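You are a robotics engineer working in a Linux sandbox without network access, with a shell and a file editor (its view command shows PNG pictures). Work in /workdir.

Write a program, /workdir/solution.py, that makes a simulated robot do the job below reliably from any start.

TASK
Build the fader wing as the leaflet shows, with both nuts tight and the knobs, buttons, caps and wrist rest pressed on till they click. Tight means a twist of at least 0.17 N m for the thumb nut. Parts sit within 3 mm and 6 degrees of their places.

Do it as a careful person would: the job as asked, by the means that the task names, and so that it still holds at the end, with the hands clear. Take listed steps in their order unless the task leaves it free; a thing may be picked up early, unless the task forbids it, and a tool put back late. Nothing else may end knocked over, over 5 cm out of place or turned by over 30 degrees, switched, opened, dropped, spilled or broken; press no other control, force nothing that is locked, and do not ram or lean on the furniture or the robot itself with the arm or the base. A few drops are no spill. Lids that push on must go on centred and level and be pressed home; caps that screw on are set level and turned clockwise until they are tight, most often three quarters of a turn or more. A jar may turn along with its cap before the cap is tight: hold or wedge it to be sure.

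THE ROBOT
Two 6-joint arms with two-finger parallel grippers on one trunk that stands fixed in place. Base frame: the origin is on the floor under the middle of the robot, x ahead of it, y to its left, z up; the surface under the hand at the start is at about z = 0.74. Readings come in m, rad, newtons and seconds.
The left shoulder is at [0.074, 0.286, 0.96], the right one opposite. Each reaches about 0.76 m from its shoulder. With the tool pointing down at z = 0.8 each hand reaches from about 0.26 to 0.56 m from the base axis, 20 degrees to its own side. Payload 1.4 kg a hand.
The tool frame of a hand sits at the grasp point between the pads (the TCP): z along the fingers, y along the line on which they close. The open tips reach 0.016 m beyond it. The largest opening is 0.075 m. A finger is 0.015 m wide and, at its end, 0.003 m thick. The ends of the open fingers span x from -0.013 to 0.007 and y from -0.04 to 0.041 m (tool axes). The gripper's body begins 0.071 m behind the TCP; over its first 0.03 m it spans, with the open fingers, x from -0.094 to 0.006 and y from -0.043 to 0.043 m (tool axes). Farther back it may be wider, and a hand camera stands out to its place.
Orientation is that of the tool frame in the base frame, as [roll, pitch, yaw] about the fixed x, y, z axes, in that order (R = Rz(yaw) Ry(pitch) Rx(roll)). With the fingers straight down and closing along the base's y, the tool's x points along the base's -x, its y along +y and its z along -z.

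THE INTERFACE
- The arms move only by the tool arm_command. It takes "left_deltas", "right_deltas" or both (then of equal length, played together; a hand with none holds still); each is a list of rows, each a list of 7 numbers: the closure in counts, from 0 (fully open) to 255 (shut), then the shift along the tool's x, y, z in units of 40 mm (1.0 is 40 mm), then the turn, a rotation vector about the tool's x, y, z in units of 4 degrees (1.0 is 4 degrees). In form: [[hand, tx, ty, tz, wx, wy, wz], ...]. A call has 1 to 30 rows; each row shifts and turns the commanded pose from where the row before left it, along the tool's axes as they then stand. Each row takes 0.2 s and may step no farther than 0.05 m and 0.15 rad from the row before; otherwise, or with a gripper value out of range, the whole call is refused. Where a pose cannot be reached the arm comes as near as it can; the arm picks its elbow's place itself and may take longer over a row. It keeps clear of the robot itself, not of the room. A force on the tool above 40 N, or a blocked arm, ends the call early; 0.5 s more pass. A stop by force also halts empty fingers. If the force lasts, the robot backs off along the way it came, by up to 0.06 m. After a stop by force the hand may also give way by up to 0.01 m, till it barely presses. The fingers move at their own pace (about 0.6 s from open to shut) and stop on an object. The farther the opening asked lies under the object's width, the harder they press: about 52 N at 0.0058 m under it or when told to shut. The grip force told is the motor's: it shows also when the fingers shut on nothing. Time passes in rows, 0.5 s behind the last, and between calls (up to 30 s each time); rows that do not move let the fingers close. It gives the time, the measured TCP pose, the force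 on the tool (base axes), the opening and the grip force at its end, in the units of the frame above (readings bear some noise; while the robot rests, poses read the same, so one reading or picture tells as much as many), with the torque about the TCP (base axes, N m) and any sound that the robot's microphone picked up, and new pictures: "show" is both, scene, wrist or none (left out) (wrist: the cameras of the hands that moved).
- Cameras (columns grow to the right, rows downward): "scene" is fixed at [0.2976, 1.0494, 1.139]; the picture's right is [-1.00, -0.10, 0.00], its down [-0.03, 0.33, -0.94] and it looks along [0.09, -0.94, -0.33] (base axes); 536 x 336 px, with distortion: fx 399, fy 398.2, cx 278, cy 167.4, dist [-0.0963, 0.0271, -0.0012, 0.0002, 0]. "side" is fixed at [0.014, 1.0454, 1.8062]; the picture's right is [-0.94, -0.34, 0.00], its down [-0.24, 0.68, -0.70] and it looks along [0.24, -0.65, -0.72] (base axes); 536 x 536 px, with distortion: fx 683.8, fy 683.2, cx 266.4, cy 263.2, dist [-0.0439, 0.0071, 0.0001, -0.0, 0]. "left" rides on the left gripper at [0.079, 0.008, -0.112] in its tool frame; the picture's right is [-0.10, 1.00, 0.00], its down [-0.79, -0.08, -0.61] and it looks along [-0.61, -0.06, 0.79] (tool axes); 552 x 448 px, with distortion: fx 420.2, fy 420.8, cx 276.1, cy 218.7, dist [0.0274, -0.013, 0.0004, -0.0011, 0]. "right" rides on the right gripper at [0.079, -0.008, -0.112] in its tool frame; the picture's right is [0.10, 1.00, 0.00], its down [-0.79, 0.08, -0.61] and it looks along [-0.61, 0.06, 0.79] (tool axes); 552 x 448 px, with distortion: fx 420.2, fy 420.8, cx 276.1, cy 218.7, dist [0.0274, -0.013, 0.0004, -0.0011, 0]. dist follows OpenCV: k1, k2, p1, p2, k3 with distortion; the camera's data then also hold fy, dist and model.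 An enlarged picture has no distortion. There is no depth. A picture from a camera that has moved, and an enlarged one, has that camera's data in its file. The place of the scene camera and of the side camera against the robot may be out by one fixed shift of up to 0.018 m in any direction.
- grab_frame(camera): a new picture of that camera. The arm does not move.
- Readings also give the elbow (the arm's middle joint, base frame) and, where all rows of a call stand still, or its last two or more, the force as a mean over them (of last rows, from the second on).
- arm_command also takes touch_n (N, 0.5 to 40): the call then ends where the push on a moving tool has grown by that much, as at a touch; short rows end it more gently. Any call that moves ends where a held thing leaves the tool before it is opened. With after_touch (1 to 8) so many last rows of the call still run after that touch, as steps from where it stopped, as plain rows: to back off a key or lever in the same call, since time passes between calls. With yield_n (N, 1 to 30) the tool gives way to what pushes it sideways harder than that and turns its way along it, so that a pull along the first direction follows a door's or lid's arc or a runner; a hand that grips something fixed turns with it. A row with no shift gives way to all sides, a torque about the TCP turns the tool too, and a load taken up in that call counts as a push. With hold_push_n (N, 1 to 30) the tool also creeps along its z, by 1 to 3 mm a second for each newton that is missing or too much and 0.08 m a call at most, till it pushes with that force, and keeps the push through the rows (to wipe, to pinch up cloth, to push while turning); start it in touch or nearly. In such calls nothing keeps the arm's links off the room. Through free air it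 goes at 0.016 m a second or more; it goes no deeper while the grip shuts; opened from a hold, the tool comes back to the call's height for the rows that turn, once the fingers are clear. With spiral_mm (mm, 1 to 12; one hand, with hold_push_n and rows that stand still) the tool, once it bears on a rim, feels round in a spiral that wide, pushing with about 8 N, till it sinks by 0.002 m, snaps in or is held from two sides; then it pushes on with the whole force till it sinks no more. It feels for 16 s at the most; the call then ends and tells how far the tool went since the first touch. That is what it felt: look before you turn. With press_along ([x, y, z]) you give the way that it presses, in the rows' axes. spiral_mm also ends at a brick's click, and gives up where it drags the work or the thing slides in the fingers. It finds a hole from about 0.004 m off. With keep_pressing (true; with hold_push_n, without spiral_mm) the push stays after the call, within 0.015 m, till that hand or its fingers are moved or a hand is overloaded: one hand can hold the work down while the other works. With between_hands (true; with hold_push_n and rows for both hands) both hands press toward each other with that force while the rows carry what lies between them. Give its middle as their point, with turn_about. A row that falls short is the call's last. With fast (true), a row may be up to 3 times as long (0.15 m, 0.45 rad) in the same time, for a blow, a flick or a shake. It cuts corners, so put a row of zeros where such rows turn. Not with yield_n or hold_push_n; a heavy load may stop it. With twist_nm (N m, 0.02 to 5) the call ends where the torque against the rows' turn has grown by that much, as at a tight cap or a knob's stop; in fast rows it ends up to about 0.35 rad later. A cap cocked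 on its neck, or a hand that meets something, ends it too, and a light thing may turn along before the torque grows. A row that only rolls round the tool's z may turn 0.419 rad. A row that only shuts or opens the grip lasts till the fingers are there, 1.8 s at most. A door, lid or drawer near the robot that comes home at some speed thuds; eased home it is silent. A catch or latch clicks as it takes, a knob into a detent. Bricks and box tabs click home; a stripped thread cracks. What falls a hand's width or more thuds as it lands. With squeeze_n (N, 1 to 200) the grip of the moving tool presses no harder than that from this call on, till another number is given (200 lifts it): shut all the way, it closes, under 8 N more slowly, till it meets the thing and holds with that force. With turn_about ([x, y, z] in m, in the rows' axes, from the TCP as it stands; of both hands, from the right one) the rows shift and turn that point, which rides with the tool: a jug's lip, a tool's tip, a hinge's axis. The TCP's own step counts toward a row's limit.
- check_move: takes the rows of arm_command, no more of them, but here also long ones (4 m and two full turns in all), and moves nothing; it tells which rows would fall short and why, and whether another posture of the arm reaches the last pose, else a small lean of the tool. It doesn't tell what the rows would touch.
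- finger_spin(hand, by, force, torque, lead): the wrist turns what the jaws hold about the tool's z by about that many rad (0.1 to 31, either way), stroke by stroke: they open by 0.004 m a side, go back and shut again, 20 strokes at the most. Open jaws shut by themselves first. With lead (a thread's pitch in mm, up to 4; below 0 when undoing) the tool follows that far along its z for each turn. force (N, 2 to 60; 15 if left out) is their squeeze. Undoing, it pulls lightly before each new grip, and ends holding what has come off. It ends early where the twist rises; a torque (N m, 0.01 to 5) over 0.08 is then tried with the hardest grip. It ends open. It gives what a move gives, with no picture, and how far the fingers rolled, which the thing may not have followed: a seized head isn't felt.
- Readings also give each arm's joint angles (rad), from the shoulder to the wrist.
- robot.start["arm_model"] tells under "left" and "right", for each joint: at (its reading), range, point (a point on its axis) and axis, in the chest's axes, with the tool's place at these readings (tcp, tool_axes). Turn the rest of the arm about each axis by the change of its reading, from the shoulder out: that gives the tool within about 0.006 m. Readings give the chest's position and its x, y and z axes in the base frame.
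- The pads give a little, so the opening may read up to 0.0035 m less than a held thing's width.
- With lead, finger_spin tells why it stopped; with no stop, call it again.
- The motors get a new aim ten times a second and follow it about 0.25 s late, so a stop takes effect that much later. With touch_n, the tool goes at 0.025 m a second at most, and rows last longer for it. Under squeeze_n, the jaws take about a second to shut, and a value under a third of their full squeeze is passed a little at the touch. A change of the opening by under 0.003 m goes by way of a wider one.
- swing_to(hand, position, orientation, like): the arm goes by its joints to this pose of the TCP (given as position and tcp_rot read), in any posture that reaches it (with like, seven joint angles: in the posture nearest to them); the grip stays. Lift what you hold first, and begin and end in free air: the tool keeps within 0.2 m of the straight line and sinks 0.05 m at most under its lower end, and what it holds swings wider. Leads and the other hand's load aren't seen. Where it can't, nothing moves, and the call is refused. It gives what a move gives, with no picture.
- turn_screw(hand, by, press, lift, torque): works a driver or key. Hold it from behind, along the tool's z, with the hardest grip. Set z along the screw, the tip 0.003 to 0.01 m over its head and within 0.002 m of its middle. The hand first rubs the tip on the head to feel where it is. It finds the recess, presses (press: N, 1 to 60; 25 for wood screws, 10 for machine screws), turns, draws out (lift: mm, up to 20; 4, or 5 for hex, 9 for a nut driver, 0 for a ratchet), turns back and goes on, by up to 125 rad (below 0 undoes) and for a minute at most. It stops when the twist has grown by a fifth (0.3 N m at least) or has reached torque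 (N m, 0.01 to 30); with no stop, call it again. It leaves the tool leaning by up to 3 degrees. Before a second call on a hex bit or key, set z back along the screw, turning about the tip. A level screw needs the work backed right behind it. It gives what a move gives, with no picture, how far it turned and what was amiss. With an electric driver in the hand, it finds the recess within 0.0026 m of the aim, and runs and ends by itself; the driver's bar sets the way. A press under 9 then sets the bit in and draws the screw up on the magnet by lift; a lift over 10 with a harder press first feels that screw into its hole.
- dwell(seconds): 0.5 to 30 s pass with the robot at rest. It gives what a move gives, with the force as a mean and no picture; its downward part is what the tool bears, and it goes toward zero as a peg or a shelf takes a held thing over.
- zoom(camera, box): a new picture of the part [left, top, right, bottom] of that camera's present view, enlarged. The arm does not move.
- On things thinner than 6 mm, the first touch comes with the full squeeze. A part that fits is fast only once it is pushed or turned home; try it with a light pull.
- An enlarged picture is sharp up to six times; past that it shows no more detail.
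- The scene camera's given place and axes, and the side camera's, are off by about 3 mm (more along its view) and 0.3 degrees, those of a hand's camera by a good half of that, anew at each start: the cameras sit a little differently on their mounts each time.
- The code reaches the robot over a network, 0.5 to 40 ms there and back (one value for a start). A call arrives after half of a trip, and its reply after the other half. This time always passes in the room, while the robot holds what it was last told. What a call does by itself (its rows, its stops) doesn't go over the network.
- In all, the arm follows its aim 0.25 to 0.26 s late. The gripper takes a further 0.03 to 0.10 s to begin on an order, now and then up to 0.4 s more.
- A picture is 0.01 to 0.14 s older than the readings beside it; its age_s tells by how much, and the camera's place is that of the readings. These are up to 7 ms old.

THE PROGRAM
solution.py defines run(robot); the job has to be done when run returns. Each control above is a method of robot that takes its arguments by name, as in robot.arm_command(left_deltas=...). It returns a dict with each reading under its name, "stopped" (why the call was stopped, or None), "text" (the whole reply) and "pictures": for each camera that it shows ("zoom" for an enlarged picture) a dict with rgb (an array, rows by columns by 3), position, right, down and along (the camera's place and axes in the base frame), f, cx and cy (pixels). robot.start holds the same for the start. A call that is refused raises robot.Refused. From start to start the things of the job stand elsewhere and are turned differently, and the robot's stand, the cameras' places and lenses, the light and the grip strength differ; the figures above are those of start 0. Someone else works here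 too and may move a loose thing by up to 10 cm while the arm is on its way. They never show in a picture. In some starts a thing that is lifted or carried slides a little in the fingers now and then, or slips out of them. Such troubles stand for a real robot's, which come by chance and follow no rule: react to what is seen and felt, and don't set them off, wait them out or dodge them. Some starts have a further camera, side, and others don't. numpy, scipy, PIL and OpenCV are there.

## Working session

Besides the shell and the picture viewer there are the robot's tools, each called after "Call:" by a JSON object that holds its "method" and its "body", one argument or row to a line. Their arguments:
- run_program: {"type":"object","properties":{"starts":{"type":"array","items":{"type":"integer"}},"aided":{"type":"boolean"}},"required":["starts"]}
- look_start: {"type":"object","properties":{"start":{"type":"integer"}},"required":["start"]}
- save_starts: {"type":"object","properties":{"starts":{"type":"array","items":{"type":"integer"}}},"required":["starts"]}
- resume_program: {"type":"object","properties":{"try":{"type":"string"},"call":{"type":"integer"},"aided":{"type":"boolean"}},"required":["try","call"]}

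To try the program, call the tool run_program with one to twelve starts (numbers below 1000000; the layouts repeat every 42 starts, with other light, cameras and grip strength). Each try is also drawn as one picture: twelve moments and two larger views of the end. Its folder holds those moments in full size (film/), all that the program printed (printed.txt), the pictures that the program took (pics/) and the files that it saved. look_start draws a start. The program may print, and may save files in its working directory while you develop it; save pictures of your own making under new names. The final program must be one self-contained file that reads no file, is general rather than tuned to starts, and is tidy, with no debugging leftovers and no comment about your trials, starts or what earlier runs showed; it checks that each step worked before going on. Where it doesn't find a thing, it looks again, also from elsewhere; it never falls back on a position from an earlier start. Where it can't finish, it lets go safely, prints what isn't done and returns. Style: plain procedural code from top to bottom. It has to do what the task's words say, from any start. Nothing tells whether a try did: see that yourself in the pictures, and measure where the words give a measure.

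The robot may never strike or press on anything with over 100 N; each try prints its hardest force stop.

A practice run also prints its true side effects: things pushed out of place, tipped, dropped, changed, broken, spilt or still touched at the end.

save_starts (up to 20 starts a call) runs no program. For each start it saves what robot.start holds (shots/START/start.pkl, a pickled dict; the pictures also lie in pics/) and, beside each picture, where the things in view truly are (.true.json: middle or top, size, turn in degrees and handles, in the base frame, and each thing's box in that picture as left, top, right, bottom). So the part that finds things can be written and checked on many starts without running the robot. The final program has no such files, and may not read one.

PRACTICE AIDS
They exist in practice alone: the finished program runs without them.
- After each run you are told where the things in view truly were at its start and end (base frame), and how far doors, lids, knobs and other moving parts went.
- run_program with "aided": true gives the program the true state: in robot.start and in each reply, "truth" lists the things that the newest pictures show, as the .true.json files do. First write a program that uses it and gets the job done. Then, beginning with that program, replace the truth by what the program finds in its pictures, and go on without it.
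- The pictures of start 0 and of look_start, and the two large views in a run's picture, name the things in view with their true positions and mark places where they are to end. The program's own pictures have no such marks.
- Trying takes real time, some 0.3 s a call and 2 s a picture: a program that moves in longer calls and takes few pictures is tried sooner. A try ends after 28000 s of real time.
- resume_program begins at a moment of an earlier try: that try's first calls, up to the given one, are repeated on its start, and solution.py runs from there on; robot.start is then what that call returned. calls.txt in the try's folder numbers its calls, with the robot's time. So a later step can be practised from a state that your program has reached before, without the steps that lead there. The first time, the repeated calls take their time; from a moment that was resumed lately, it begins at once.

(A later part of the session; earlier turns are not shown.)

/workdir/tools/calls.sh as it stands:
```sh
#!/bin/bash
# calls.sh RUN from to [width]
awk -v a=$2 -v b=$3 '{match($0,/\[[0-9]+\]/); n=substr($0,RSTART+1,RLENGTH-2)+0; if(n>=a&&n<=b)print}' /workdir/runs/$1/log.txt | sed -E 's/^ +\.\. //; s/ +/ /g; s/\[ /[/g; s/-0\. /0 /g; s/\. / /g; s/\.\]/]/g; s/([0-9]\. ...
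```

```bash
cd /workdir && cat src/b_shapes.py src/g_grasp.py
```

```text
# ---------------------------------------------------------------- shapes, as sets of convex solids

CHANNELS = (54, 18, -18, -54)


def block(xs, ys, zs):
    return np.array(list(itertools.product(xs, ys, zs)), float)


def post(x, y, half, zs):
    return block((x - half, x + half), (y - half, y + half), zs)


def lathe(profile, x=0.0, y=0.0, sides=24):
    angles = np.arange(sides) * 2 * np.pi / sides
    return np.vstack([np.c_[x + radius * np.cos(angles), y + radius * np.sin(angles), np.full(sides, z)]
                      for radius, z in profile])


def rounded(corners, radius):
    angles = np.radians([0, 30, 60, 90])
    ball = np.array([[np.cos(a) * np.cos(b), np.sin(a) * np.cos(b), np.sin(b)] for a in angles for b in angles])
    return np.vstack([corner + np.sign(corner - corners.mean(0)) * radius * (ball - 1) for corner in corners])


def patch(xs, ys, z):
    """A rectangle drawn on a surface that faces up."""
    return block(xs, ys, [z])[[0, 2, 3, 1]]


def make_shape(solids, marks=()):
    """Lists the edges and the faces of convex solids, and the edges of flat marks drawn on them."""
    ends, sides, planes = [], [], []
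    index, base = [], 0  #dev
    for solid in solids:
        hull = ConvexHull(solid)
        planes.append(np.unique(hull.equations.round(5), axis=0) * [1, 1, 1, MM])
        for k in range(3):
            normals = np.stack([hull.equations[:, :3], hull.equations[hull.neighbors[:, k], :3]], axis=1)
            real = (hull.neighbors[:, k] > np.arange(len(normals))) & (normals.prod(1).sum(1) < 0.9999)
            ends.append(solid[hull.simplices[real][:, [k - 1, k - 2]]])
            sides.append(normals[real])
            index.append(hull.simplices[real][:, [k - 1, k - 2]] + base)  #dev
        base += len(solid)  #dev
    for mark in marks:
        ends.append(np.stack([mark, np.roll(mark, 1, axis=0)], axis=1))
        sides.append(np.broadcast_to(unit(np.cross(mark[1] - mark[0], mark[2] - mark[1])), ends[-1].shape))
        index.append(np.c_[np.arange(len(mark)), np.roll(np.arange(len(mark)), 1)] + base); base += len(mark)  #dev
    sides = np.vstack(sides)
    flatness = sides.prod(1).sum(1)
    return {"solids": solids, "marks": marks, "corners": np.vstack(solids) * MM, "ends": np.vstack(ends) * MM,
            "sides": sides, "sharp": (flatness < 0.75) | (flatness > 0.9999), "drawn": flatness > 0.9999,
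            "index": np.vstack(index),  #dev
            "planes": np.vstack(planes).astype(np.float32), "first_planes": np.cumsum([0, *map(len, planes[:-1])])}


def finger_solids(opening, toe=6.5):
    """The two fingers and their slides, in the tool's frame."""
    solids = [block((-95, 7), (-45, 45), (-92, -65))]
    sections = ((-6.1, 2.9, 16), (-25.3, 7.2, -8), (-48, 17, -30), (-95, 27, -51), (-95, 28, -68))
    for side in (1, -1):
        rings = [block((heel, toe), (side * opening / 2, side * (opening / 2 + thick)), [z]) for heel, thick, z in sections]
        solids += [np.vstack(pair) for pair in zip(rings, rings[1:])]
    return solids


def hand_points(opening):
    """Points all over the hand, with its camera and its motor, in the tool's frame."""
    camera = np.vstack([block([x], (-19, 19), [z]) for x, z in ((5, -108), (5, -150), (89, -108), (103, -127))])
    solids = [*finger_solids(opening), camera, block((-76, -12), (-32, 32), (-200, -92))]
    blends = [np.linspace([1, 0], [0, 1], count) for count in (6, 7, 3)]
    return np.einsum("ai,bj,ck,sijkd->sabcd", *blends, np.reshape(solids, (-1, 2, 2, 2, 3))).reshape(-1, 3) * MM


SHUT_HAND, FINGER_TRAVEL = hand_points(0), hand_points(1000) - hand_points(0)


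def hand_at(tool, opening):
    return carry(tool, SHUT_HAND + FINGER_TRAVEL * opening)


def chassis_solids():
    solids = [block((-90.3, 119.2), (-106.7, 106.7), (0, 8.9)), block((-88.8, 116.6), (-79.8, 79.8), (8.9, 10.7)),
              block((-125, -95.8), (-106.7, 106.7), (0, 20.3)), block((-95.8, -90.3), (-106.7, 106.7), (0, 32.5)),
              block((119.2, 125), (-106.7, 106.7), (0, 32.5))]
    for side in (1, -1):
        solids += [rounded(block((-125, 125), (106.7 * side, 119.2 * side), (0, 35.5)), 3.4),
                   lathe([(6.55, 8.9), (6.55, 33.3)], -20, 90 * side, 6),
                   lathe([(2.9, 33.3), (2.9, 50.7), (1.5, 52)], -20, 90 * side, 12),
                   lathe([(2.9, 20.3), (2.9, 28.9), (1.5, 30.4)], -111.2, 60 * side, 12)]
    for y in CHANNELS:
        solids += [block((-89.4, 28.2), (y + 8.3 * side, y + 11.3 * side), (10.7, 16.2)) for side in (1, -1)]
        solids += [block(xs, (y - 11.3, y + 11.3), (10.7, 16.2)) for xs in ((-89.4, -86.4), (25.2, 28.2))]
        solids += [post(63, y, 4.8, (10.7, 36.4)), post(63, y, 2.4, (36.4, 43)), post(99, y, 6.2, (10.7, 27.1)),
                   lathe([(3.9, 27.1), (3.9, 35.5)], 99, y, 12), lathe([(2.9, 35.5), (2.9, 46.8), (1.5, 48.3)], 99, y, 12)]
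    return solids


def plate_marks():
    marks = [patch((4.1, 20), (-74, 74), 19.2), *(lathe([(3.75, 2.5)], -35, y, 12) for y in (90, -90))]
    for y in CHANNELS:
        marks += [patch((-89.3, -12.7), (y - 2.9, y + 2.9), 2.5), patch((5.3, 18.7), (y - 16.5, y + 16.5), 19.2)]
        marks += [patch((x - 6.8, x + 6.8), (y - 6.8, y + 6.8), 2.5) for x in (48, 84)]
    return marks


OPEN_FINGERTIPS = {**make_shape(finger_solids(75.5, 5.7)[1::4]), "sharp": False}
CHASSIS = make_shape(chassis_solids(), [patch((1.7, 22), (y - 6.2, y + 6.2), 10.8) for y in CHANNELS])
FADER = make_shape([block((-55, 33.1), (-7.7, 7.7), (0, 21.5)), block((33.1, 55), (-7.7, 7.7), (0, 3.8)),
                    lathe([(7.8, 3.8), (7.8, 17.7)], 45.6), lathe([(5, 17.7), (5, 21.2)], 45.6),
                    block((-20.2, -10.2), (-1.2, 1.2), (21.5, 26.8)), block((-18.7, -11.7), (-1, 1), (26.8, 36.8))],
                   [patch((-42.1, 30.5), (-1.33, 1.33), 21.6)])
CAP = make_shape([rounded(block((-12, 12), (-6.5, 6.5), (0, 14.1)), 1.5)], [patch((-1.05, 1.05), (-6.1, 6.1), 14.25)])
BUTTON = make_shape([rounded(post(0, 0, 8, (0, 13.1)), 1.7)], [patch((-2.8, 2.8), (-2.8, 2.8), -0.1)[::-1]])
KNOB = make_shape([lathe([(8.55, 0), (8.55, 2), (6.5, 5)]), lathe([(7.85, 1), (7.85, 16.8), (6.95, 19)])],
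                  [lathe([(3.35, -0.1)], sides=16)[::-1]])
NUT = make_shape([lathe([(7.6, 0), (7.6, 8)]), lathe([(6, 4.8), (11.05, 7.3), (11.05, 16), (10.35, 17.1)])],
                 [lathe([(3.4, 17.2)], sides=16), lathe([(4.5, -0.1)], sides=16)[::-1]])
PLATE = make_shape([block((-109.4, 109.2), (-106.2, 106.2), (0, 2.4)), rounded(block((3.7, 20.4), (-76, 76), (0, 19.1)), 1.5)],
                   plate_marks())
REST = make_shape([rounded(block((-13, 13), (-100, 100), (0, 21)), 4.3)],
                  [lathe([(3.4, -0.1)], 0, y, 12)[::-1] for y in (60, -60)])

ROBOT_STAND = [block((-260, 0), (-460, 460), (0, 875))]

# The bench around the chassis: the board, the leaflet's stand, the bins and the wall.
BENCH = [block((-160, 160), (-400, 400), (-9, 0)), block((-400, 600), (-1200, -780), (0, 900)),
         *(block((195 + 20 * k, 600), (-220, 220), (0, 40 + 40 * k)) for k in range(8)),
         *(block((x, 600), (420 * side, 900 * side), (0, top)) for x, top in ((225, 115), (300, 220)) for side in (1, -1))]
BOARD_RIMS = [(X, block((-159.6, 159.6), range(-385, 386, 2), [-1.5])), (Y, block(range(-145, 146, 2), (-399.6, 399.6), [-1.5]))]

# What the small parts go onto, from their seats.
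STEMS = {"nut": make_shape([lathe([(2.9, 0), (2.9, 15.7), (1.5, 17)])]),
         "button": make_shape([post(0, 0, 2.4, (-0.6, 5.7))]),
         "knob": make_shape([lathe([(2.9, -1), (2.9, 10.3), (1.5, 11.8)])]),
         "cap": make_shape([block((-3.5, 3.5), (-1, 1), (1, 11))])}


# ---------------------------------------------------------------- choosing how to take a part and where to set it

# Grips that are not square, for parts that are hard to get at: roll and yaw in rad, shift and lift in mm.
SKEWS = [(0.28, 0, 0, 0), (-0.28, 0, 0, 0), *itertools.product([0], (0, 0.35, -0.35), (2.5, -2.5), [0]),
         *itertools.product([0], (0, 0.35, -0.35, 0.7, -0.7), [0], (0, 2.5))]


def obstacle_map(world, but=None):
    return cv2.dilate(height_map(world, loose_things(world, but)), np.ones((3, 3)))


@functools.cache
def grasps_for(kind):
    """The ways to hold a part: tool poses in its frame, the width between the pads and a cost."""
    turns, grasps = KINDS[kind]["turns"], []
    for number, (point, width, closing) in enumerate(KINDS[kind]["grips"]):
        steps = range(turns if point[0] else 1 if closing[2] else turns // 2)
        backs = (0, 3, 5, 7) if closing[2] else (0, 2, 4)
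        for step, side, angle, back in itertools.product(steps, (1, -1), np.arange(56) * 360 / 56, backs):
            ahead = turn(closing * angle * DEGREE) @ np.roll(closing, 1)
            axes = np.c_[np.cross(side * closing, ahead), side * closing, ahead]
            end_in_view = -12 * np.sign(axes[1, 0]) * Y * (kind == "wrist rest")
            tool = pose(turn(Z * 2 * np.pi * step / turns)) @ pose(axes, (point + end_in_view - back * ahead) * MM - axes @ PAD)
            grasps.append({"tool": tool, "width": width * MM, "cost": 0.04 * back * min(back, 4) + 0.4 * number + 2 * (width < 10)})
    return grasps


def way_up(tool):
    """The direction nearest to straight up in which open fingers slide off what lies between them."""
    return unit(Z - tool[2, 1] * tool[:3, 1])


def effort(arm, obstacles, tool, width, gaps):
    """How awkward a pose is for the hand, infinite if it can't be taken, and the best of the gaps beside the part."""
    joints = solve_chain(inv(arm["base"]) @ tool) - arm["offsets"]
    margin = min((joints - JOINT_LOW).min(), (JOINT_HIGH - joints).min())
    if margin < 0.07 or tool[2, 2] > -0.35:
        return np.inf, 0
    cost = 1.5 * max(1.25 - joints[2], 0) + 14 * max(0.95 - joints[2], 0) ** 2 + 3 * max(0.25 - margin, 0)
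    cost += 2 * (1 + tool[2, 2]) + 0.05 * joints[5] ** 2
    room, choices = clearance(obstacles, hand_at(tool, width)), [(np.inf, 0)]
    for gap in gaps:
        if room > 0.8 * MM:
            room = min(room, clearance(obstacles, hand_at(tool, width + 2 * gap * MM)))
        spare = trunk_room(arm, tool, width + 2 * gap * MM) if room > 0.8 * MM and tool[0, 3] < 0.32 else 1
        if room > 0.8 * MM and spare > 0:
            tight = 0.3 * max(2.5 - room / MM, 0) + 0.08 * max(15 - spare / MM, 0)
            choices.append((cost + tight + 4 / gap - 4 / gaps[-1], gap * MM))
    return min(choices)


def best_goal(arm, obstacles, grasp, goals):
    """Of the poses in which a held part might be set down, each with its cost, the easiest: cost, gap and pose."""
    best = np.inf, 0, None
    for goal, extra, steepest in goals:
        tool = goal @ grasp["tool"]
        if extra < best[0] and -tool[2, 2] > np.cos(steepest * DEGREE):
            cost, gap = effort(arm, obstacles, tool, grasp["width"], (2.5, 4.5))
            if cost + extra < best[0]:
                best = cost + extra, gap, goal
    return best


def ways_to_take(arm, obstacles, part, skews):
    """The poses from which an arm can grip a part. A skew rolls, turns, shifts and lifts the hand off the square grip."""
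    takes, widened = [], cv2.dilate(obstacles, np.ones((9, 9)))
    corners = carry(part["pose"], KINDS[part["kind"]]["shape"]["corners"])
    for grasp in grasps_for(part["kind"]):
        square = part["pose"] @ grasp["tool"]
        if square[2, 2] > -0.5 or abs(square[2, 1]) > 0.65:
            continue
        along = unit(np.cross(square[:3, 1], Z))
        for roll, yaw, shift, lift in skews:
            moved = shifted(square, (shift * along + lift * way_up(square)) * MM)
            tool = turned(moved, roll * along + yaw * Z, carry(moved, PAD))
            width = grasp["width"] + 0.015 * (abs(roll) + abs(yaw))
            if KINDS[part["kind"]]["span"] < 0.1:
                width = np.ptp(corners @ tool[:3, 1])
            cost, gap = effort(arm, obstacles, tool, width, (2, 3.5, 6, 9))
            if cost < np.inf:
                tried = sum(norm(np.r_[difference(tool, other)] / np.repeat([0.02, 0.2], 3)) < 1 for other in arm["shunned"])
                cost += grasp["cost"] + np.abs([roll, yaw, shift, lift, square[2, 1], tried]) @ [5, 3.5, 0.2, 0.5, 2, 1.5]
                cramped = clearance(widened, hand_at(tool, width + 2 * gap)) < 0
                eye = carry(tool, arm["mount"][:3, 3]) + 0.035 * Z
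                cost += 0.3 * cramped + 2.5 * screened(obstacles, eye, corners[::len(corners) // 12 + 1]).mean() ** 2
                takes.append({"cost": cost, "tool": tool, "grasp": {**grasp, "tool": inv(part["pose"]) @ moved},
                              "opening": width + 2 * gap, "narrow": gap < 0.005 or cramped})
    return takes


def plan_move(world, arm, part, make_goals, skews=((0, 0, 0, 0),), like=None):
    """The easiest way for an arm to take a part so that it can set it down at one of the goals."""
    obstacles = obstacle_map(world, part)
    takes = ways_to_take(arm, obstacles, part, skews)
    goals = make_goals(world, arm, part, obstacles) if takes else []
    for take in takes if like is not None else ():
        take["cost"] += 0.7 * min(norm(take["tool"] - like), 1)
    best = {"cost": np.inf}
    for take in sorted(takes, key=lambda take: take["cost"])[:400]:
        if goals and take["cost"] + goals[0][1] + 0.15 < best["cost"]:
            cost, gap, goal = best_goal(arm, obstacles, take["grasp"], goals)
            if take["cost"] + cost < best["cost"]:
                best = {**take, "cost": take["cost"] + cost, "gap": gap, "goal": goal,
                        "arm": arm, "part": part, "make_goals": make_goals, "skews": skews}
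    return best


def seat_goals(world, arm, part, obstacles):
    """The poses in which a part fits the next seat, each with a cost and the steepest lean of the tool."""
    kind, place = SEATS[len(world["fitted"])]
    turns, raised = KINDS[kind]["turns"], np.add(place, Z * KINDS[kind].get("short", 0)) * MM
    return [(world["chassis"] @ pose(turn(Z * 2 * np.pi * k / turns), raised), 0, KINDS[kind].get("lean", 32))
            for k in range(turns)]


def board_goals(world, arm, part, obstacles):
    """Free places on the board where a part can be set down: upright, or else lying so that it is easy to right."""
    kind, frame = KINDS[part["kind"]], part["pose"]
    points = np.vstack([kind["shape"]["corners"][::3], kind["shape"]["ends"].mean(1)[::5]]) - middle_of(kind["shape"])
    free = cv2.distanceTransform(np.uint8(np.abs(obstacles - BOARD) < 0.001), cv2.DIST_L2, 3) * MM
    spots = carry(world["bench"], block(range(-140, 141, 20), range(-380, 381, 20), [0]) * MM)
    spots = spots[map_at(free, spots) > 0.02]
    from_arm, from_left = ((spots - each["foot"]) * [1, 1, 0] for each in (arm, world["left"]))
    righting, shares = swing_between(frame[:3, 2], Z), (0.5, 1)
    if frame[2, 2] < -0.6:
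        righting, shares = swing_between(frame[:3, int(part["kind"] != "wrist rest")], Z), (0.4, 0.75)
    turns = [(righting, 0)]
    if norm(righting) > 0.3:
        turns += [(righting - unit(righting) * share * kind["topple"] * DEGREE, 0.9 * share) for share in shares]
        turns += [(0 * Z, 6 if kind["span"] > 0.1 else 4)]
    goals = []
    for (vector, extra), yaw in itertools.product(turns, np.radians(np.arange(0, 360, 20))):
        rotation = turn(Z * yaw) @ turn(vector) @ frame[:3, :3]
        spread, lying = points @ rotation.T, abs(rotation[2, 2]) < 0.6
        room = map_at(free, spots[:, None] + spread).min(1)
        far = np.abs(norm(from_arm, axis=1) - 0.36) + 2 * np.abs(norm(from_left, axis=1) - (0.48 if lying else 0.36))
        if lying:
            far += 0.15 * (1 + unit(from_left) @ rotation[:, 2])
        elif kind["span"] > 0.1:
            askew = kind["turns"] * heading(world["chassis"][:3, :3].T @ rotation[:, 0])
            far += 0.25 * abs(np.angle(np.exp(1j * askew))) / kind["turns"]
        for plenty in (0.025, 0.06):
            best = np.argmin(2 * far + 30 * np.maximum(plenty - room, 0))
            if room[best] > 0.008:
                position = spots[best] - Z * spread[:, 2].min() - rotation @ middle_of(kind["shape"])
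                goals.append((pose(rotation, position), extra + 2 * far[best], 64))
    return sorted(goals, key=lambda goal: goal[1])


def choose_move(world, parts):
    """The next move toward fitting one of the parts: to its seat, else to a better place, else clearing its neighbours."""
    kind, arms = parts[0]["kind"], (world["left"], world["right"])
    moves = [plan_move(world, world["left"], part, seat_goals) for part in parts]
    if min(move["cost"] for move in moves) > 2.2:
        moves += [plan_move(world, arm, part, board_goals) for part in parts for arm in arms]
    if min(move["cost"] for move in moves) > 4:
        moves += [plan_move(world, arm, part, board_goals, SKEWS) for part in parts for arm in arms]
    if min(move["cost"] for move in moves) == np.inf:
        near = [other for other in world["parts"] if other["kind"] not in (kind, "plate")
                and any(norm(other["pose"][:3, 3] - part["pose"][:3, 3]) < 0.08 for part in parts)]
        moves += [plan_move(world, arm, other, board_goals) for other in near for arm in arms]
    return min(moves, key=lambda move: move["cost"] + 1.5 * (move.get("make_goals") is board_goals))
```

```bash
cd /workdir && python3 dev/show.py 3 1.0 027_93:1263,1276,1280:p 027_93:1287,1293,1301:p && tools/calls.sh 027_start86 1446 1486 200 | grep -v nudge; cat src/a_head.py | tail -n +1 | head -20; sed -n 1,40p src/f_find.py
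```

```text
[1446] renewed [-6.7 13.7 12 -6.6 5.5 10.4]
[1447] chassis 0.78 [0.8 0.8 1.6 0.4 0.7 2.2]
[1448] held 0.98 [-0.3 -0.1 -0.2 4 -1.3 0.4] width 25.10
[1449] line_up [0.8 -1.8 -1.2 1.4] [-1.4 3.2]
[1450] line_up [1.2 -0.2 -0.5 2.9] [2.4 2.5]
[1451] line_up [1.2 -0.1 -0.6 4.4] [3.8 1.4]
[1452] line_up [1.3 -0.1 -0.8 3.7] [3.4 1.5]
[1453] line_up [1.2 -0.4 -0.9 3 ] [3.4 1.6]
[1454] line_up [1.2 -0.3 -0.9 3.2] [3.4 1.6]
[1455] line_up [0.8 -1 -0.9 -0.4] [3.5 1.6]
[1456] line_up [0.4 0.6 -0.5 0 ] [9.6 1.8]
[1457] chassis 0.69 [0 -0.8 -0.5 1.5 1 5.7]
[1457] line_up [0.7 -1.1 -1.2 5.7] [11.1 2.8]
[1458] line_up [-0.1 -0.6 -1 -1.6] [15.2 5.1]
[1459] line_up [0.2 -0.3 -1 0.8] [14.3 4.6]
[1460] line_up [0.5 0.4 -1 4.1] [15.4 4.7]
[1461] line_up [0.4 0 -1 0.4] [14.2 4.6]
[1462] line_up [0.2 -0.2 -1 0.1] [14.3 4.6]
[1463] dipped 0 [1.5 -1.4 7.6 -4.4 1.7 -3.8]
[1464] wiggled [1.7 -1.3 7.7 -4.9 -0.4 -1.5] 
[1465] wiggled [2 -1.2 8 -4.7 -0.3 -1.2] 
[1466] wiggled [2 -1.2 8 -4.1 -0.3 3.6] 
[1467] felt [1.7 -1.3 7.9 -4.5 1.6 3.4] 
[1470] chassis 0.74 [-0.9 0.9 0 1.1 0.6 -0.9]
[1471] held 0.99 [0.1 0 -0.2 2.4 8.4 1.8] width 25.10
[1472] line_up [1.5 0.3 -1.5 2.4] [7.6 -0.1]
[1473] line_up [-0.1 0.2 -1.2 1.1] [7.8 7.1]
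[1474] chassis 0.71 [1.1 -0.8 -0.3 1.3 0.8 2.2]
[1474] line_up [1.1 -0.9 -1.7 3.3] [9.1 8 ]
[1475] line_up [1.2 -0.4 -1.6 3.9] [9.3 10.3]
[1476] line_up [0.8 -1.4 -1.6 -3.5] [9.6 8.2]
[1477] line_up [0.1 1 -0.9 2.3] [17.5 6.7]
[1478] line_up [0.8 -0.3 -1.3 2.4] [10.2 7.6]
[1479] line_up [0.5 -0.2 -1.3 3.3] [11.2 10.1]
[1480] line_up [1.1 0.5 -1.3 4 ] [11.3 9.6]
[1481] line_up [1.4 0.6 -1.4 -1.3] [11.8 8.1]
[1482] line_up [0.9 -0.1 -1.4 -2.1] [11.7 8.5]
[1483] line_up [1 0 -1.4 -1.6] [11.7 8.5]
[1484] line_up [1.2 0.3 -1.4 -0.9] [11.7 8.5]
[1485] dipped 1 [0.6 -1.9 7.9 -2.8 -4.4 -2.1]
[1486] wiggled [1.4 -1 7.9 -5.4 -3.1 2.6] 
"""Builds the fader wing with two soft arms and their hand cameras.

Poses are 4 x 4 matrices in the base frame, in metres; the shapes of things are given in millimetres.
"""
import contextlib
import functools
import itertools

import cv2
import numpy as np
from scipy.optimize import least_squares
from scipy.spatial import ConvexHull
from scipy.spatial.transform import Rotation

MM = 0.001
DEGREE = np.pi / 180
X, Y, Z = np.eye(3)
inv = np.linalg.inv
norm = np.linalg.norm

# ---------------------------------------------------------------- the parts

# turns: how many times a part looks the same in a full turn. hue: its colour, in degrees.
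# lies: how it may be tipped, in degrees about its x and y. grips: a point, the width there and the way of closing.
# mouth: how high above its seat it meets what guides it, in mm. topple: how far from upright it may be let go.
KINDS = {
    "fader": {"shape": FADER, "turns": 1, "hue": 48, "span": 0.13, "lies": [(0, 0), (90, 0), (-90, 0)],
              "grips": [((-5, 0, 14), 15.4, Y), ((-15.2, 0, 33), 7, X), ((5, 0, 10.7), 21.5, Z)], "sure": 0.72, "mouth": 5.5, "topple": 20, "weight": 0.8},
    "plate": {"shape": PLATE, "turns": 1, "hue": None, "span": 0.3, "lies": [(0, 0)],
              "grips": [((12, 0, 11), 20, X)], "sure": 0.8, "mouth": 19.5, "topple": 0, "lean": 9, "weight": 4.5},
    "nut": {"shape": NUT, "turns": 24, "hue": None, "span": 0.05, "lies": [(0, 0), (35, 0), (65, 0), (90, 0), (145, 0), (180, 0)],
            "grips": [((0, 0, 11.5), 22, Y), ((0, 0, 8.5), 17, Z)], "sure": 0.7, "mouth": 17, "topple": 22, "lean": 5, "short": 8},
    "button": {"shape": BUTTON, "turns": 4, "hue": 171, "span": 0.05, "lies": [(0, 0), (45, 0), (90, 0)],
               "grips": [((0, 0, 7.5), 16, Y), ((0, 0, 6.5), 13, Z)], "sure": 0.7, "mouth": 6.5, "topple": 28},
    **{colour + " knob": {"shape": KNOB, "turns": 24, "hue": hue, "span": 0.05, "lies": [(0, 0), (35, 0), (90, 0), (180, 0)],
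                          "grips": [((0, 0, 10.5), 15.8, Y), ((0, 0, 9.5), 19, Z)], "sure": 0.7, "mouth": 11.8, "topple": 24}
       for colour, hue in (("red", 2), ("yellow", 46), ("green", 127), ("blue", 222))},
    "cap": {"shape": CAP, "turns": 2, "hue": None, "span": 0.05, "lies": [(0, 0), (45, 0), (0, 25), (90, 0), (0, 90)],
            "grips": [((0, 0, 8), 13, Y), ((0, 0, 8), 24, X), ((0, 0, 7), 14, Z)], "sure": 0.88, "mouth": 11, "topple": 25},
    "wrist rest": {"shape": REST, "turns": 2, "hue": None, "span": 0.3, "lies": [(0, 0), (0, 22), (0, 90)],
                   "grips": [((0, 0, 16), 26, X), ((7, 0, 10.5), 21, Z), ((0, 0, 4), 26, X)], "sure": 0.85, "mouth": 8.5, "topple": 36, "lean": 9, "short": 4, "weight": 0.8},
}
BOXES = ("button", "cap", "wrist rest")
SEATS = [*(("fader", (-30.6, y, 10.7)) for y in CHANNELS), ("plate", (15, 0, 32.9)),
         ("nut", (-20, 90, 35.3)), ("nut", (-20, -90, 35.3)), *(("button", (63, y, 36.5)) for y in CHANNELS),
         *((colour + " knob", (99, y, 36.5)) for colour, y in zip(("red", "yellow", "green", "blue"), CHANNELS)),
         *(("cap", (-45.8, y, 36.5)) for y in CHANNELS), ("wrist rest", (-111.2, 0, 20.3))]


def middle_of(shape, frame=np.eye(4)):
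    return carry(frame, (shape["corners"].min(0) + shape["corners"].max(0)) / 2)


def surface_points(shape, frame):
    return carry(frame, np.vstack([shape["corners"], shape["ends"].mean(1)]))


def fixed_things(world):
    return [(CHASSIS["solids"], world["chassis"]),
            *((KINDS[kind]["shape"]["solids"], world["chassis"] @ seat) for kind, seat in world["fitted"])]
```

View /workdir/view/a.png

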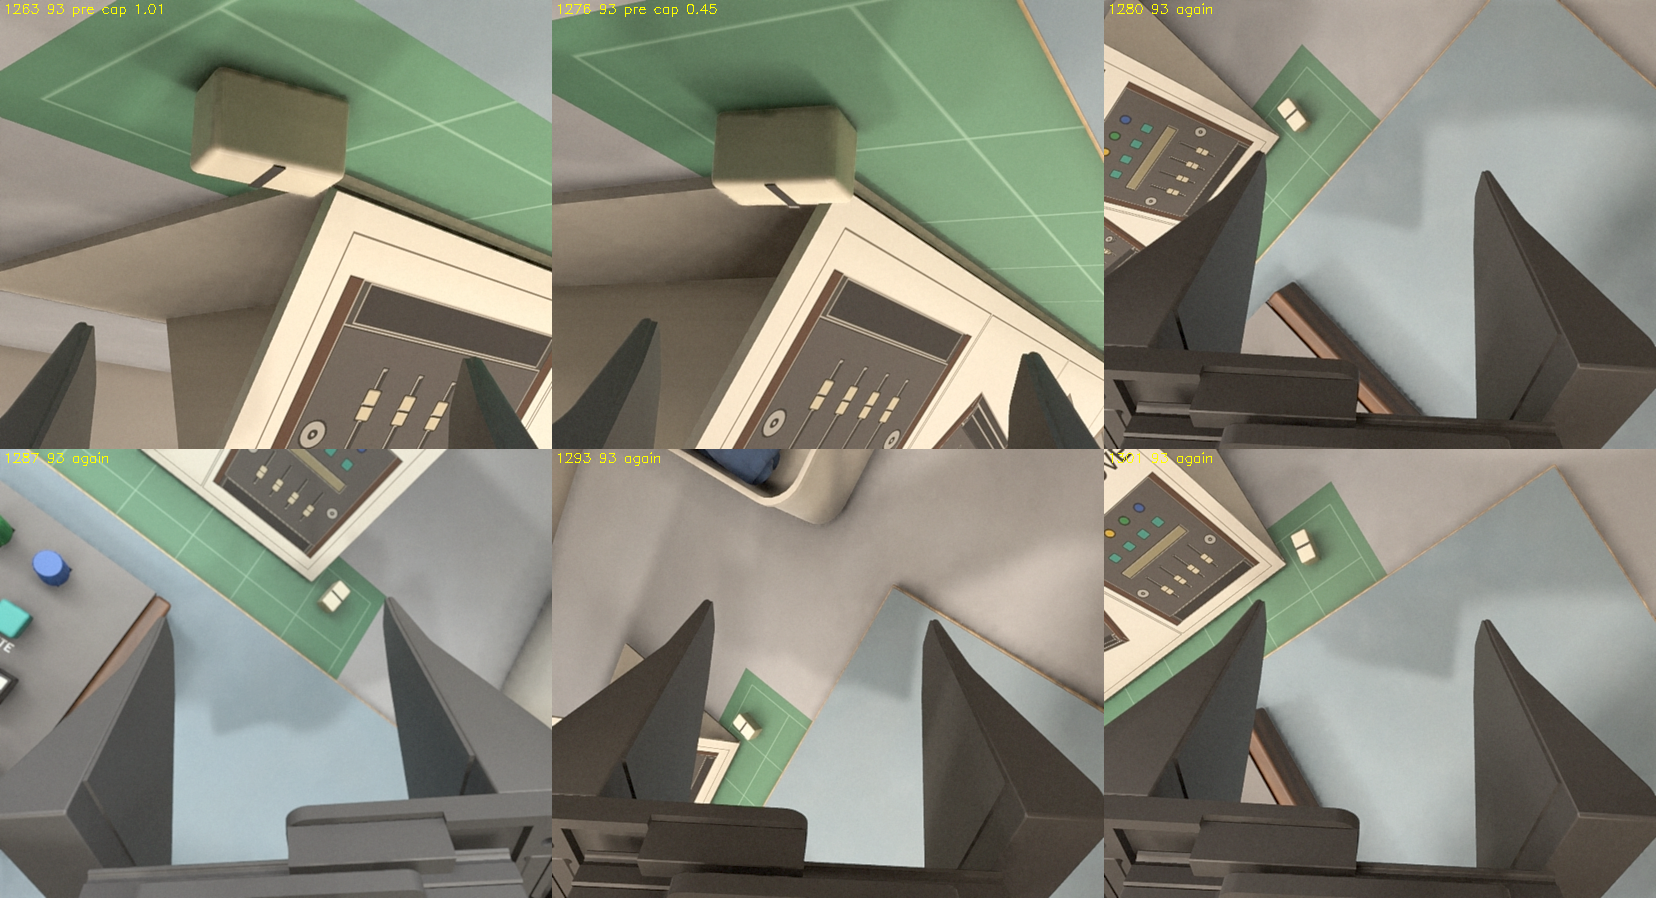

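```bash
cd /workdir && tools/calls.sh 027_start93 1257 1274 200; sed -n 40,341p src/f_find.py
```

```text
[1257] chassis 0.64 [-0.1 0.1 0.1 -0.3 0.1 -0.3]
[1257] inspect 0.97 [0 -0.5 0.3 1.1 0.3 -8 ]
[1257] off [0 0 0] True
[1257] ==== SEAT 18 cap t 2285.60 cpu 132.56 wall 3632.18 MB 227
[1257] MOVE cap right board_goals 4.93 [629.9 -0.1 740 ] z [0.6 0.5 -0.6]
[1259] renewed [5.4 -13.9 9.4 -6.9 -8.3 9.1]
[1262] renewed [1.7 20.6 18.9 -21.5 11.6 7 ]
[1263] board [0 0 0]
[1263] locate cap 1.01 [0.7 -0.5 0.7 0.1 -0.3 -0.1] tilt 0 1
[1263] sag 4.00
[1263] board [0 0 0]
[1265] line_up [2.2 -0.5 -2.1 -3.4] [2.7 -1.4]
[1266] nudge [0 5.7 0 -10.3 6.9 0 ] [-0.4 2.1 1.8 -9.5 3.3 -0.8] [1.6 1.4 1.6 1.7 2.1 1.6]
[1266] line_up [0.9 -0.2 -1.5 -1 ] [2.8 5 ]
[1267] nudge [0 3.4 0 -4.2 2.5 0 ] [1.3 -0.3 0.6 -0.7 6.6 -0.4] [1.6 1.6 1.6 2 1.8 1.6]
[1267] line_up [0.6 0 -1.5 2.5] [6.7 7.3]
[1268] nudge [0 3.2 0 -3.5 0 0 ] [1.3 0.2 -0.5 -2 -1.2 0.6] [1.6 1.7 1.6 2.1 2.1 1.6]
[1268] line_up [0.8 -1.1 -1.8 0.6] [4.7 8.7]
[1269] nudge [0 2.9 0 0 5 0 ] [-2.8 0.8 -2.8 4.6 4.2 -0.1] [1.6 1.8 1.6 2.1 1.8 1.6]
[1269] line_up [-0.3 1.2 -1.6 6.6] [8.3 7.6]
[1270] nudge [0 3.5 0 -2.8 -7.3 0 ] [-2.7 -0.5 1.1 -3 -12.7 -1.2] [1.6 1.9 1.6 2.1 1.8 1.6]
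[1270] line_up [-0.1 0.9 -2.3 -1.3] [0.7 7 ]
[1271] grip 2.44 opening 44.11 width 0.00 24.00
[1273] MOVE cap right board_goals 6.35 [630.6 -0.6 744.7] z [0.4 0.7 -0.6]
            *((KINDS[kind]["shape"]["solids"], world["chassis"] @ seat) for kind, seat in world["fitted"])]


def loose_things(world, but=None):
    return [(KINDS[part["kind"]]["shape"]["solids"], part["pose"]) for part in world["parts"] if part is not but]


def height_map(world, things=()):
    """For each square millimetre of the bench, how high the things on it reach."""
    heights = np.full(MAP_SIZE[::-1], TABLE, np.float32)
    front_of_stand = pose(position=X * min(0.182, world["bench"][0, 3] - 0.228))
    things = [(ROBOT_STAND, front_of_stand), (BENCH, world["bench"]), *fixed_things(world), *things]
    solids = [carry(frame, solid * MM) for solids, frame in things for solid in solids]
    for solid in sorted(solids, key=lambda solid: solid[:, 2].max()):
        cells = np.rint((solid[:, :2] - MAP_CORNER) / MM).astype(np.int32)
        cv2.fillConvexPoly(heights, cv2.convexHull(cells), float(solid[:, 2].max()))
    return heights


def without_stand(heights):
    return np.where(heights > BOARD + 0.105, TABLE, heights)


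def clearance(heights, points):
    return (points[:, 2] - map_at(heights, points)).min()


def map_ground(world, shift=0 * X):
    world["bench"] = shifted(world["fitted_bench"], shift)
    world["ground"] = cv2.erode(height_map(world), np.ones((7, 7)))


def on_chassis(world, point):
    return (np.abs(carry(inv(world["chassis"]), point)[:2]) < [0.125, 0.119]).all()


def parts_of(world, kind):
    return [part for part in world["parts"] if part["kind"] == kind]


def strike_off(world, part):
    world["parts"] = [other for other in world["parts"] if other is not part]


def still_needed(world, kind):
    return sum(name == kind for name, _ in SEATS[len(world["fitted"]):])


def doubtful(part):
    return part["score"] <= KINDS[part["kind"]]["sure"]


def sought(world, kind):
    """Whether a part of this kind is missing from the list, or is on it with doubts."""
    return sum(not doubtful(part) for part in parts_of(world, kind)) < still_needed(world, kind)


# ---------------------------------------------------------------- finding the parts

def stand(world, view, shape, frame):
    """Slides a shape along the line of sight until it rests on what lies beneath it."""
    for _ in range(2):
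        sight = middle_of(shape, frame) - view["camera"][:3, 3]
        frame = shifted(frame, -sight / min(sight[2], -0.02) * clearance(world["ground"], surface_points(shape, frame)))
    return frame


def mark_evidence(view, shape, frame):
    samples, ways = outline(view, shape, frame, among=shape["drawn"])
    if len(samples) < 6 or abs(unit(view["camera"][:3, 3] - middle_of(shape, frame)) @ frame[:3, 2]) < 0.3:
        return 0.0
    reach = max(2, 0.5 * MM * view["f"] / norm(frame[:3, 3] - view["camera"][:3, 3]))
    return np.mean(find_edges(view, carry(frame, samples), ways @ frame[:3, :3].T, reach)[2] > 0.4) - 0.4


def refit(world, view, kind, guess, reach):
    """Fits a part that rests on the bench, lying flat unless it clearly leans. Gives its pose and a score."""
    shape = KINDS[kind]["shape"]
    free = track(view, shape, guess, reach, (0.01, 0.01, 0.003, 0.3, 0.3, 0.3))[0]
    free, score = track(view, shape, stand(world, view, shape, free), reach / 3, (0.005, 0.005, 0.001, 0.2, 0.2, 0.2))
    if KINDS[kind]["turns"] > 4:
        free = free @ pose(turn(Z * (heading(free[2]) - np.pi / 2)))
    axis = np.abs(free[2, :3]).argmax()
    lean = np.cross(free[:3, axis] * np.sign(free[2, axis]), Z)
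    beneath = map_at(world["ground"], carry(free, shape["corners"])[:, None] + post(0, 0, 7, [0]) * MM)
    on_both_rims = kind == "nut" and 0.35 < free[2, 2] < 0.55
    fits = [(free, score - (0 if on_both_rims else 0.06 if np.ptp(beneath) > 0.003 else 0.2))]
    if norm(lean) < 0.3:
        flat = stand(world, view, shape, turned(free, unit(lean) * np.arcsin(norm(lean)), middle_of(shape, free)))
        fits.append(track(view, shape, flat, reach / 3, (0.005, 0.005, 0.001, 0.002, 0.002, 0.2)))
    frame, score = max(fits, key=lambda fit: fit[1])
    mask = silhouette(view, shape["solids"], frame)
    if kind in BOXES:
        flipped = turned(frame, frame[:3, 0] * np.pi, middle_of(shape, frame))
        if mark_evidence(view, shape, flipped) > mark_evidence(view, shape, frame) + 0.1:
            frame = flipped
        marked = max(mark_evidence(view, shape, frame), 0)
        score += 0.25 * marked * (kind == "cap") - 0.3 * max(0.8 - weakest_side(view, shape, frame), 0)
        score -= 3 * max(printed_share(view, mask, frame) - 0.03 - 0.2 * marked, 0)
    elif kind == "nut" and abs(frame[2, 2]) < 0.3:
        score -= 0.4 * max(0.3 - weakest_side(view, shape, frame), 0)
    return frame, (score + 0.05 * (frame[2, 2] > 0.99)) * coloured_as(view, kind, mask)


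def weakest_side(view, shape, frame):
    """The least share of a box's outline that is found along any one of its sides."""
    samples, ways = outline(view, shape, frame, 1000, ~shape["drawn"])
    if len(samples) < 12:
        return 0.0
    found = find_edges(view, carry(frame, samples), ways @ frame[:3, :3].T, 2)[2] > 0
    sides = np.c_[samples < shape["corners"].min(0) + 2 * MM, samples > shape["corners"].max(0) - 2 * MM].T
    return min([1, *(found[side].mean() for side in sides if side.sum() > 7)])


def printed_share(view, mask, frame):
    """The share of the masked pixels that lie in thin dark strokes, as on a label."""
    size = int(2.5 * MM * view["f"] / norm(frame[:3, 3] - view["camera"][:3, 3])) + 2
    level = cv2.GaussianBlur(view["rgb"][..., 2], (0, 0), 1)
    strokes = cv2.morphologyEx(level, cv2.MORPH_BLACKHAT, np.ones((size, size))) > 0.15 * level + 15
    return np.sum(strokes & cv2.erode(np.uint8(mask), np.ones((size, size)))) / (mask.sum() + 1)


def hue_share(view, mask, hue):
    """The share of the masked pixels that have this hue."""
    if "hsv" not in view:
        view["hsv"] = cv2.cvtColor(view["rgb"].astype(np.float32), cv2.COLOR_RGB2HSV)
    hues, strength, _ = view["hsv"][mask & ~view["covered"]].T
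    return np.sum((np.abs((hues - hue + 180) % 360 - 180) < 24) & (strength > (0.45 if hue < 90 else 0.25))) / (len(hues) + 1)


def coloured_as(view, kind, mask):
    if KINDS[kind]["hue"] is not None:
        return hue_share(view, mask, KINDS[kind]["hue"]) > (-1 if kind == "fader" else 0.4)
    if kind == "wrist rest":
        return mask.any() and np.median(view["rgb"][mask]) < 0.6 * np.percentile(view["rgb"], 85)
    if kind == "cap" and np.sum(view["rgb"][mask] @ [1, 0, -1]) < 0:
        return False
    return max(hue_share(view, mask, hue) for hue in (2, 46, 127, 171, 222)) < 0.6


def landmark(kind):
    """The point by which a part is found: its middle, or a fader's motor."""
    return np.array([45.6, 0, 12]) * MM if kind == "fader" else middle_of(KINDS[kind]["shape"])


def recognise(world, view, kind, point, yaws=None, reach=0.009):
    """Tries the ways in which a part may lie with its landmark at a point. Gives a pose and a score."""
    shape, turns, span = (KINDS[kind][key] for key in ("shape", "turns", "span"))
    fits = []
    for lie in KINDS[kind]["lies"]:
        every = np.radians(np.arange(0, 360 / (turns if sum(lie) % 180 == 0 else 1), 4 if span > 0.1 else 15))
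        rotations = [turn(Z * yaw) @ turn(np.radians([*lie, 0])) for yaw in (every if yaws is None else yaws)]
        guesses = [stand(world, view, shape, pose(rotation, point - rotation @ landmark(kind))) for rotation in rotations]
        fits += [refit(world, view, kind, facing_out(world, kind, guess), 0.0015 + span / 80)
                 for guess in slide(view, shape, guesses, 0.04 if span > 0.2 else reach)[:7 if kind == "nut" else 4]]
    return max(fits, key=lambda fit: fit[1])


def facing_out(world, kind, frame):
    """A box on its side is taken to point away from the board, as one that toppled off it does, till it shows otherwise."""
    place = carry(inv(world["bench"]), frame[:3, 3]) * [1, 1, 0]
    outward = world["bench"][:3, :3] @ (place - np.clip(place, [-0.13, -0.37, 0], [0.13, 0.37, 0]))
    if kind in BOXES and frame[2, 2] < 0.3 and frame[:3, 2] @ outward < 0:
        return turned(frame, frame[:3, 0] * np.pi, middle_of(KINDS[kind]["shape"], frame))
    return frame


def from_above(world, view):
    """A view redrawn as seen from above: the picture, its points and which of them show open bench."""
    steps = np.arange(-250, 251) * MM
    points = on_level(view, view["centre"] - [0, 60], BOARD + 0.004) + np.stack(np.meshgrid(steps, steps, 0), -1)[:, :, 0]
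    pixels = project(view, points).astype(np.float32)
    shown = cv2.remap(np.uint8(~view["covered"]), pixels, None, cv2.INTER_NEAREST)
    shown &= (map_at(world["ground"], points) < BOARD + 0.038) & (points[..., 0] > world["bench"][0, 3] - 0.215)
    return cv2.remap(view["rgb"], pixels, None, cv2.INTER_LINEAR), points, cv2.erode(shown, np.ones((5, 5)))


def closed_outlines(world, view, least):
    """The points that have edges all around them, as a small part has, the clearest first."""
    picture, points, shown = from_above(world, view)
    maps, total = edge_maps(picture), 0
    for k in range(16):
        ends = np.rint(16 + np.outer([5, 15], turn(Z * k * np.pi / 8)[:2, 0])).astype(int)
        total += np.log(np.clip(cv2.dilate(maps[k % 8] * shown, cv2.line(np.zeros((33, 33), np.uint8), *ends, 1)), 0.02, 0.4))
    score = cv2.GaussianBlur(np.exp(total / 16), (0, 0), 2) * shown
    peaks = (score == cv2.dilate(score, np.ones((15, 15)))) & (score > least)
    return points[peaks][np.argsort(-score[peaks])]


def bars(world, view):
    """The middle and the heading of each long dark bar."""
    picture, points, shown = from_above(world, view)
    level = np.log(cv2.medianBlur(picture.max(2), 5) + np.float32(25))
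    darker = cv2.morphologyEx(np.where(shown, level, level[shown > 0].max(initial=0)), cv2.MORPH_BLACKHAT, np.ones((45, 45)))
    found = []
    for least in (0.25, 0.5):
        mask = cv2.morphologyEx(np.uint8(darker > least) & shown, cv2.MORPH_OPEN, np.ones((11, 11)))
        for contour in cv2.findContours(mask, cv2.RETR_EXTERNAL, cv2.CHAIN_APPROX_SIMPLE)[0]:
            (column, row), sides, angle = cv2.minAreaRect(contour)
            if 90 < max(sides) < 240 and min(sides) < 48:
                found.append((points[int(row), int(column)], (angle + 90 * (sides[0] > sides[1])) * DEGREE))
    return found


def explained(world, view, thorough):
    """The pixels that show known things. A thorough search also looks on the chassis."""
    things = [(solids, frame) for solids, frame in fixed_things(world)
              if not thorough or np.ptp(solids[0][:, 0]) < 200]
    things += [thing for thing, part in zip(loose_things(world), world["parts"]) if not doubtful(part)]
    mask = sum((silhouette(view, *thing) for thing in things), np.zeros(view["covered"].shape, np.uint8))
    return cv2.dilate(mask, np.ones((7, 7))) > 0


def disc(view, point, radius):
    return silhouette(view, [lathe([(radius, 0)], sides=12)], pose(position=point))


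def enter_part(world, view, kind, frame, score):
    """Lists a part that fits well and is in full view. Gives the places that deserve another look."""
    shape = KINDS[kind]["shape"]
    frame = stand(world, view, shape, frame)
    middle = middle_of(shape, frame)
    shown = in_view(view, carry(frame, np.vstack([shape["solids"][0], *shape["marks"]]) * MM)).mean()
    note("  fit", kind, float(score), float(shown), middle * 1000, "tilt", int(np.degrees(np.arccos(np.clip(frame[2, 2], -1, 1)))), level=1 if score > 0.6 else 2)
    score -= 0.03 * sum(norm(miss - middle) < 0.011 for miss in world["misses"])
    twins = [part for part in world["parts"] if norm(middle_of(KINDS[part["kind"]]["shape"], part["pose"]) - middle) < 0.011]
    least = max([KINDS[kind]["sure"] if on_chassis(world, middle) else 0.58, *(twin["score"] for twin in twins)])
    if score < least or middle[0] < world["bench"][0, 3] - 0.21 or not all(doubtful(twin) for twin in twins):
        return []
    if shown < (0.5 if norm(project(view, middle) - view["centre"] + [0, 70]) < 50 else 0.85):
        return [middle] * bool(score > KINDS[kind]["sure"] - 0.1)
    for twin in twins:
        strike_off(world, twin)
    world["parts"].append({"kind": kind, "pose": frame, "score": score})
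    keep("part", name=kind, pose=frame, view=view["n"], score=score)  #dev
    if len(parts_of(world, kind)) > still_needed(world, kind):
        strike_off(world, min(parts_of(world, kind), key=lambda part: part["score"]))
    return [middle] * bool(0 <= KINDS[kind]["sure"] - score < 0.08)


def examine(world, arm, view, kinds, thorough):
    """Lists the missing parts of these kinds that a view shows. Gives the places that deserve another look."""
    def wanted(kind):
        return kind in kinds and sought(world, kind)

    def new(point):
        return not explained(world, view, thorough)[disc(view, point, 2)].any()

    doubts = []
    if wanted("plate"):
        beside = {**view, "covered": view["covered"] | explained(world, view, thorough)}
        found = search_view(beside, PLATE, np.arange(-180, 180, 5) if thorough else np.arange(-15, 16, 5))[0]
        doubts += enter_part(world, view, "plate", *refit(world, view, "plate", found, 0.003))
    for point, yaw in bars(world, view):
        if wanted("wrist rest") and new(point):
            found = recognise(world, view, "wrist rest", point, yaw + np.radians([-2, 0, 2, 178, 180, 182]))
            doubts += enter_part(world, view, "wrist rest", *found)
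    points = closed_outlines(world, view, 0.12 if thorough else 0.18)
    for point in points:
        if wanted("fader") and hue_share(view, disc(view, point, 11), KINDS["fader"]["hue"]) > 0.02 and new(point):
            found, score = recognise(world, view, "fader", point)
            if score > 0.55:
                close = look(arm, middle_of(FADER, found), 0.14)
                doubts += enter_part(world, close, "fader", *recognise(world, close, "fader", point))
    for point in points:
        middle = disc(view, point, 6)
        likely = [kind for kind in KINDS if wanted(kind) and KINDS[kind]["span"] < 0.1 and coloured_as(view, kind, middle)]
        if likely and new(point) and not view["covered"][middle].any():
            close = look(arm, point, 0.05)
            fits = [(kind, *recognise(world, close, kind, point)) for kind in likely]
            doubts += enter_part(world, close, *max(fits, key=lambda fit: fit[2]))
    return doubts


def survey(world, kinds, start, thorough):
    """Looks over the bench, outward from a starting point, until no part of these kinds is missing."""
    unseen = carry(world["bench"], block(range(-190, 280, 10), range(-600, 480, 10), [0]) * MM)
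    unseen = unseen[map_at(world["ground"], unseen) < BOARD + (0.038 if thorough else 0.001)]
    doubts, visited = [], [Z]
    while (len(unseen) or doubts) and any(sought(world, kind) for kind in kinds):
        if doubts:
            point = doubts.pop()
            if norm(visited - point, axis=1).min() < 0.02:
                continue
        else:
            point = unseen[norm(unseen - start, axis=1).argmin()]
            around = unseen[norm(unseen - point, axis=1) < (0.11 if thorough else 0.17)]
            point = around[norm(around - around.mean(0), axis=1).argmin()]
        visited.append(point)
        unseen = unseen[norm(unseen - point, axis=1) > 0.035]
        arm = take_arm(world, "left" if point[1] > 0 else "right")
        tool = overlook(arm, point, [0.26, 0.3, 0.22, 0.35] if thorough else [0.33, 0.29, 0.37, 0.25])
        if tool is not None:
            arm["closure"] = 0
            travel(arm, tool, BOARD + 0.13)
            view = look(arm)
            note("survey", arm["side"], point * 1000, len(unseen))
            doubts += examine(world, arm, view, kinds, thorough)
            seen = np.all([in_view(view, unseen + corner) for corner in post(0, 0, 13, [8]) * MM], axis=0)
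            unseen = unseen[~seen | (unit(view["camera"][:3, 3] - unseen)[:, 2] < 0.7)]
```

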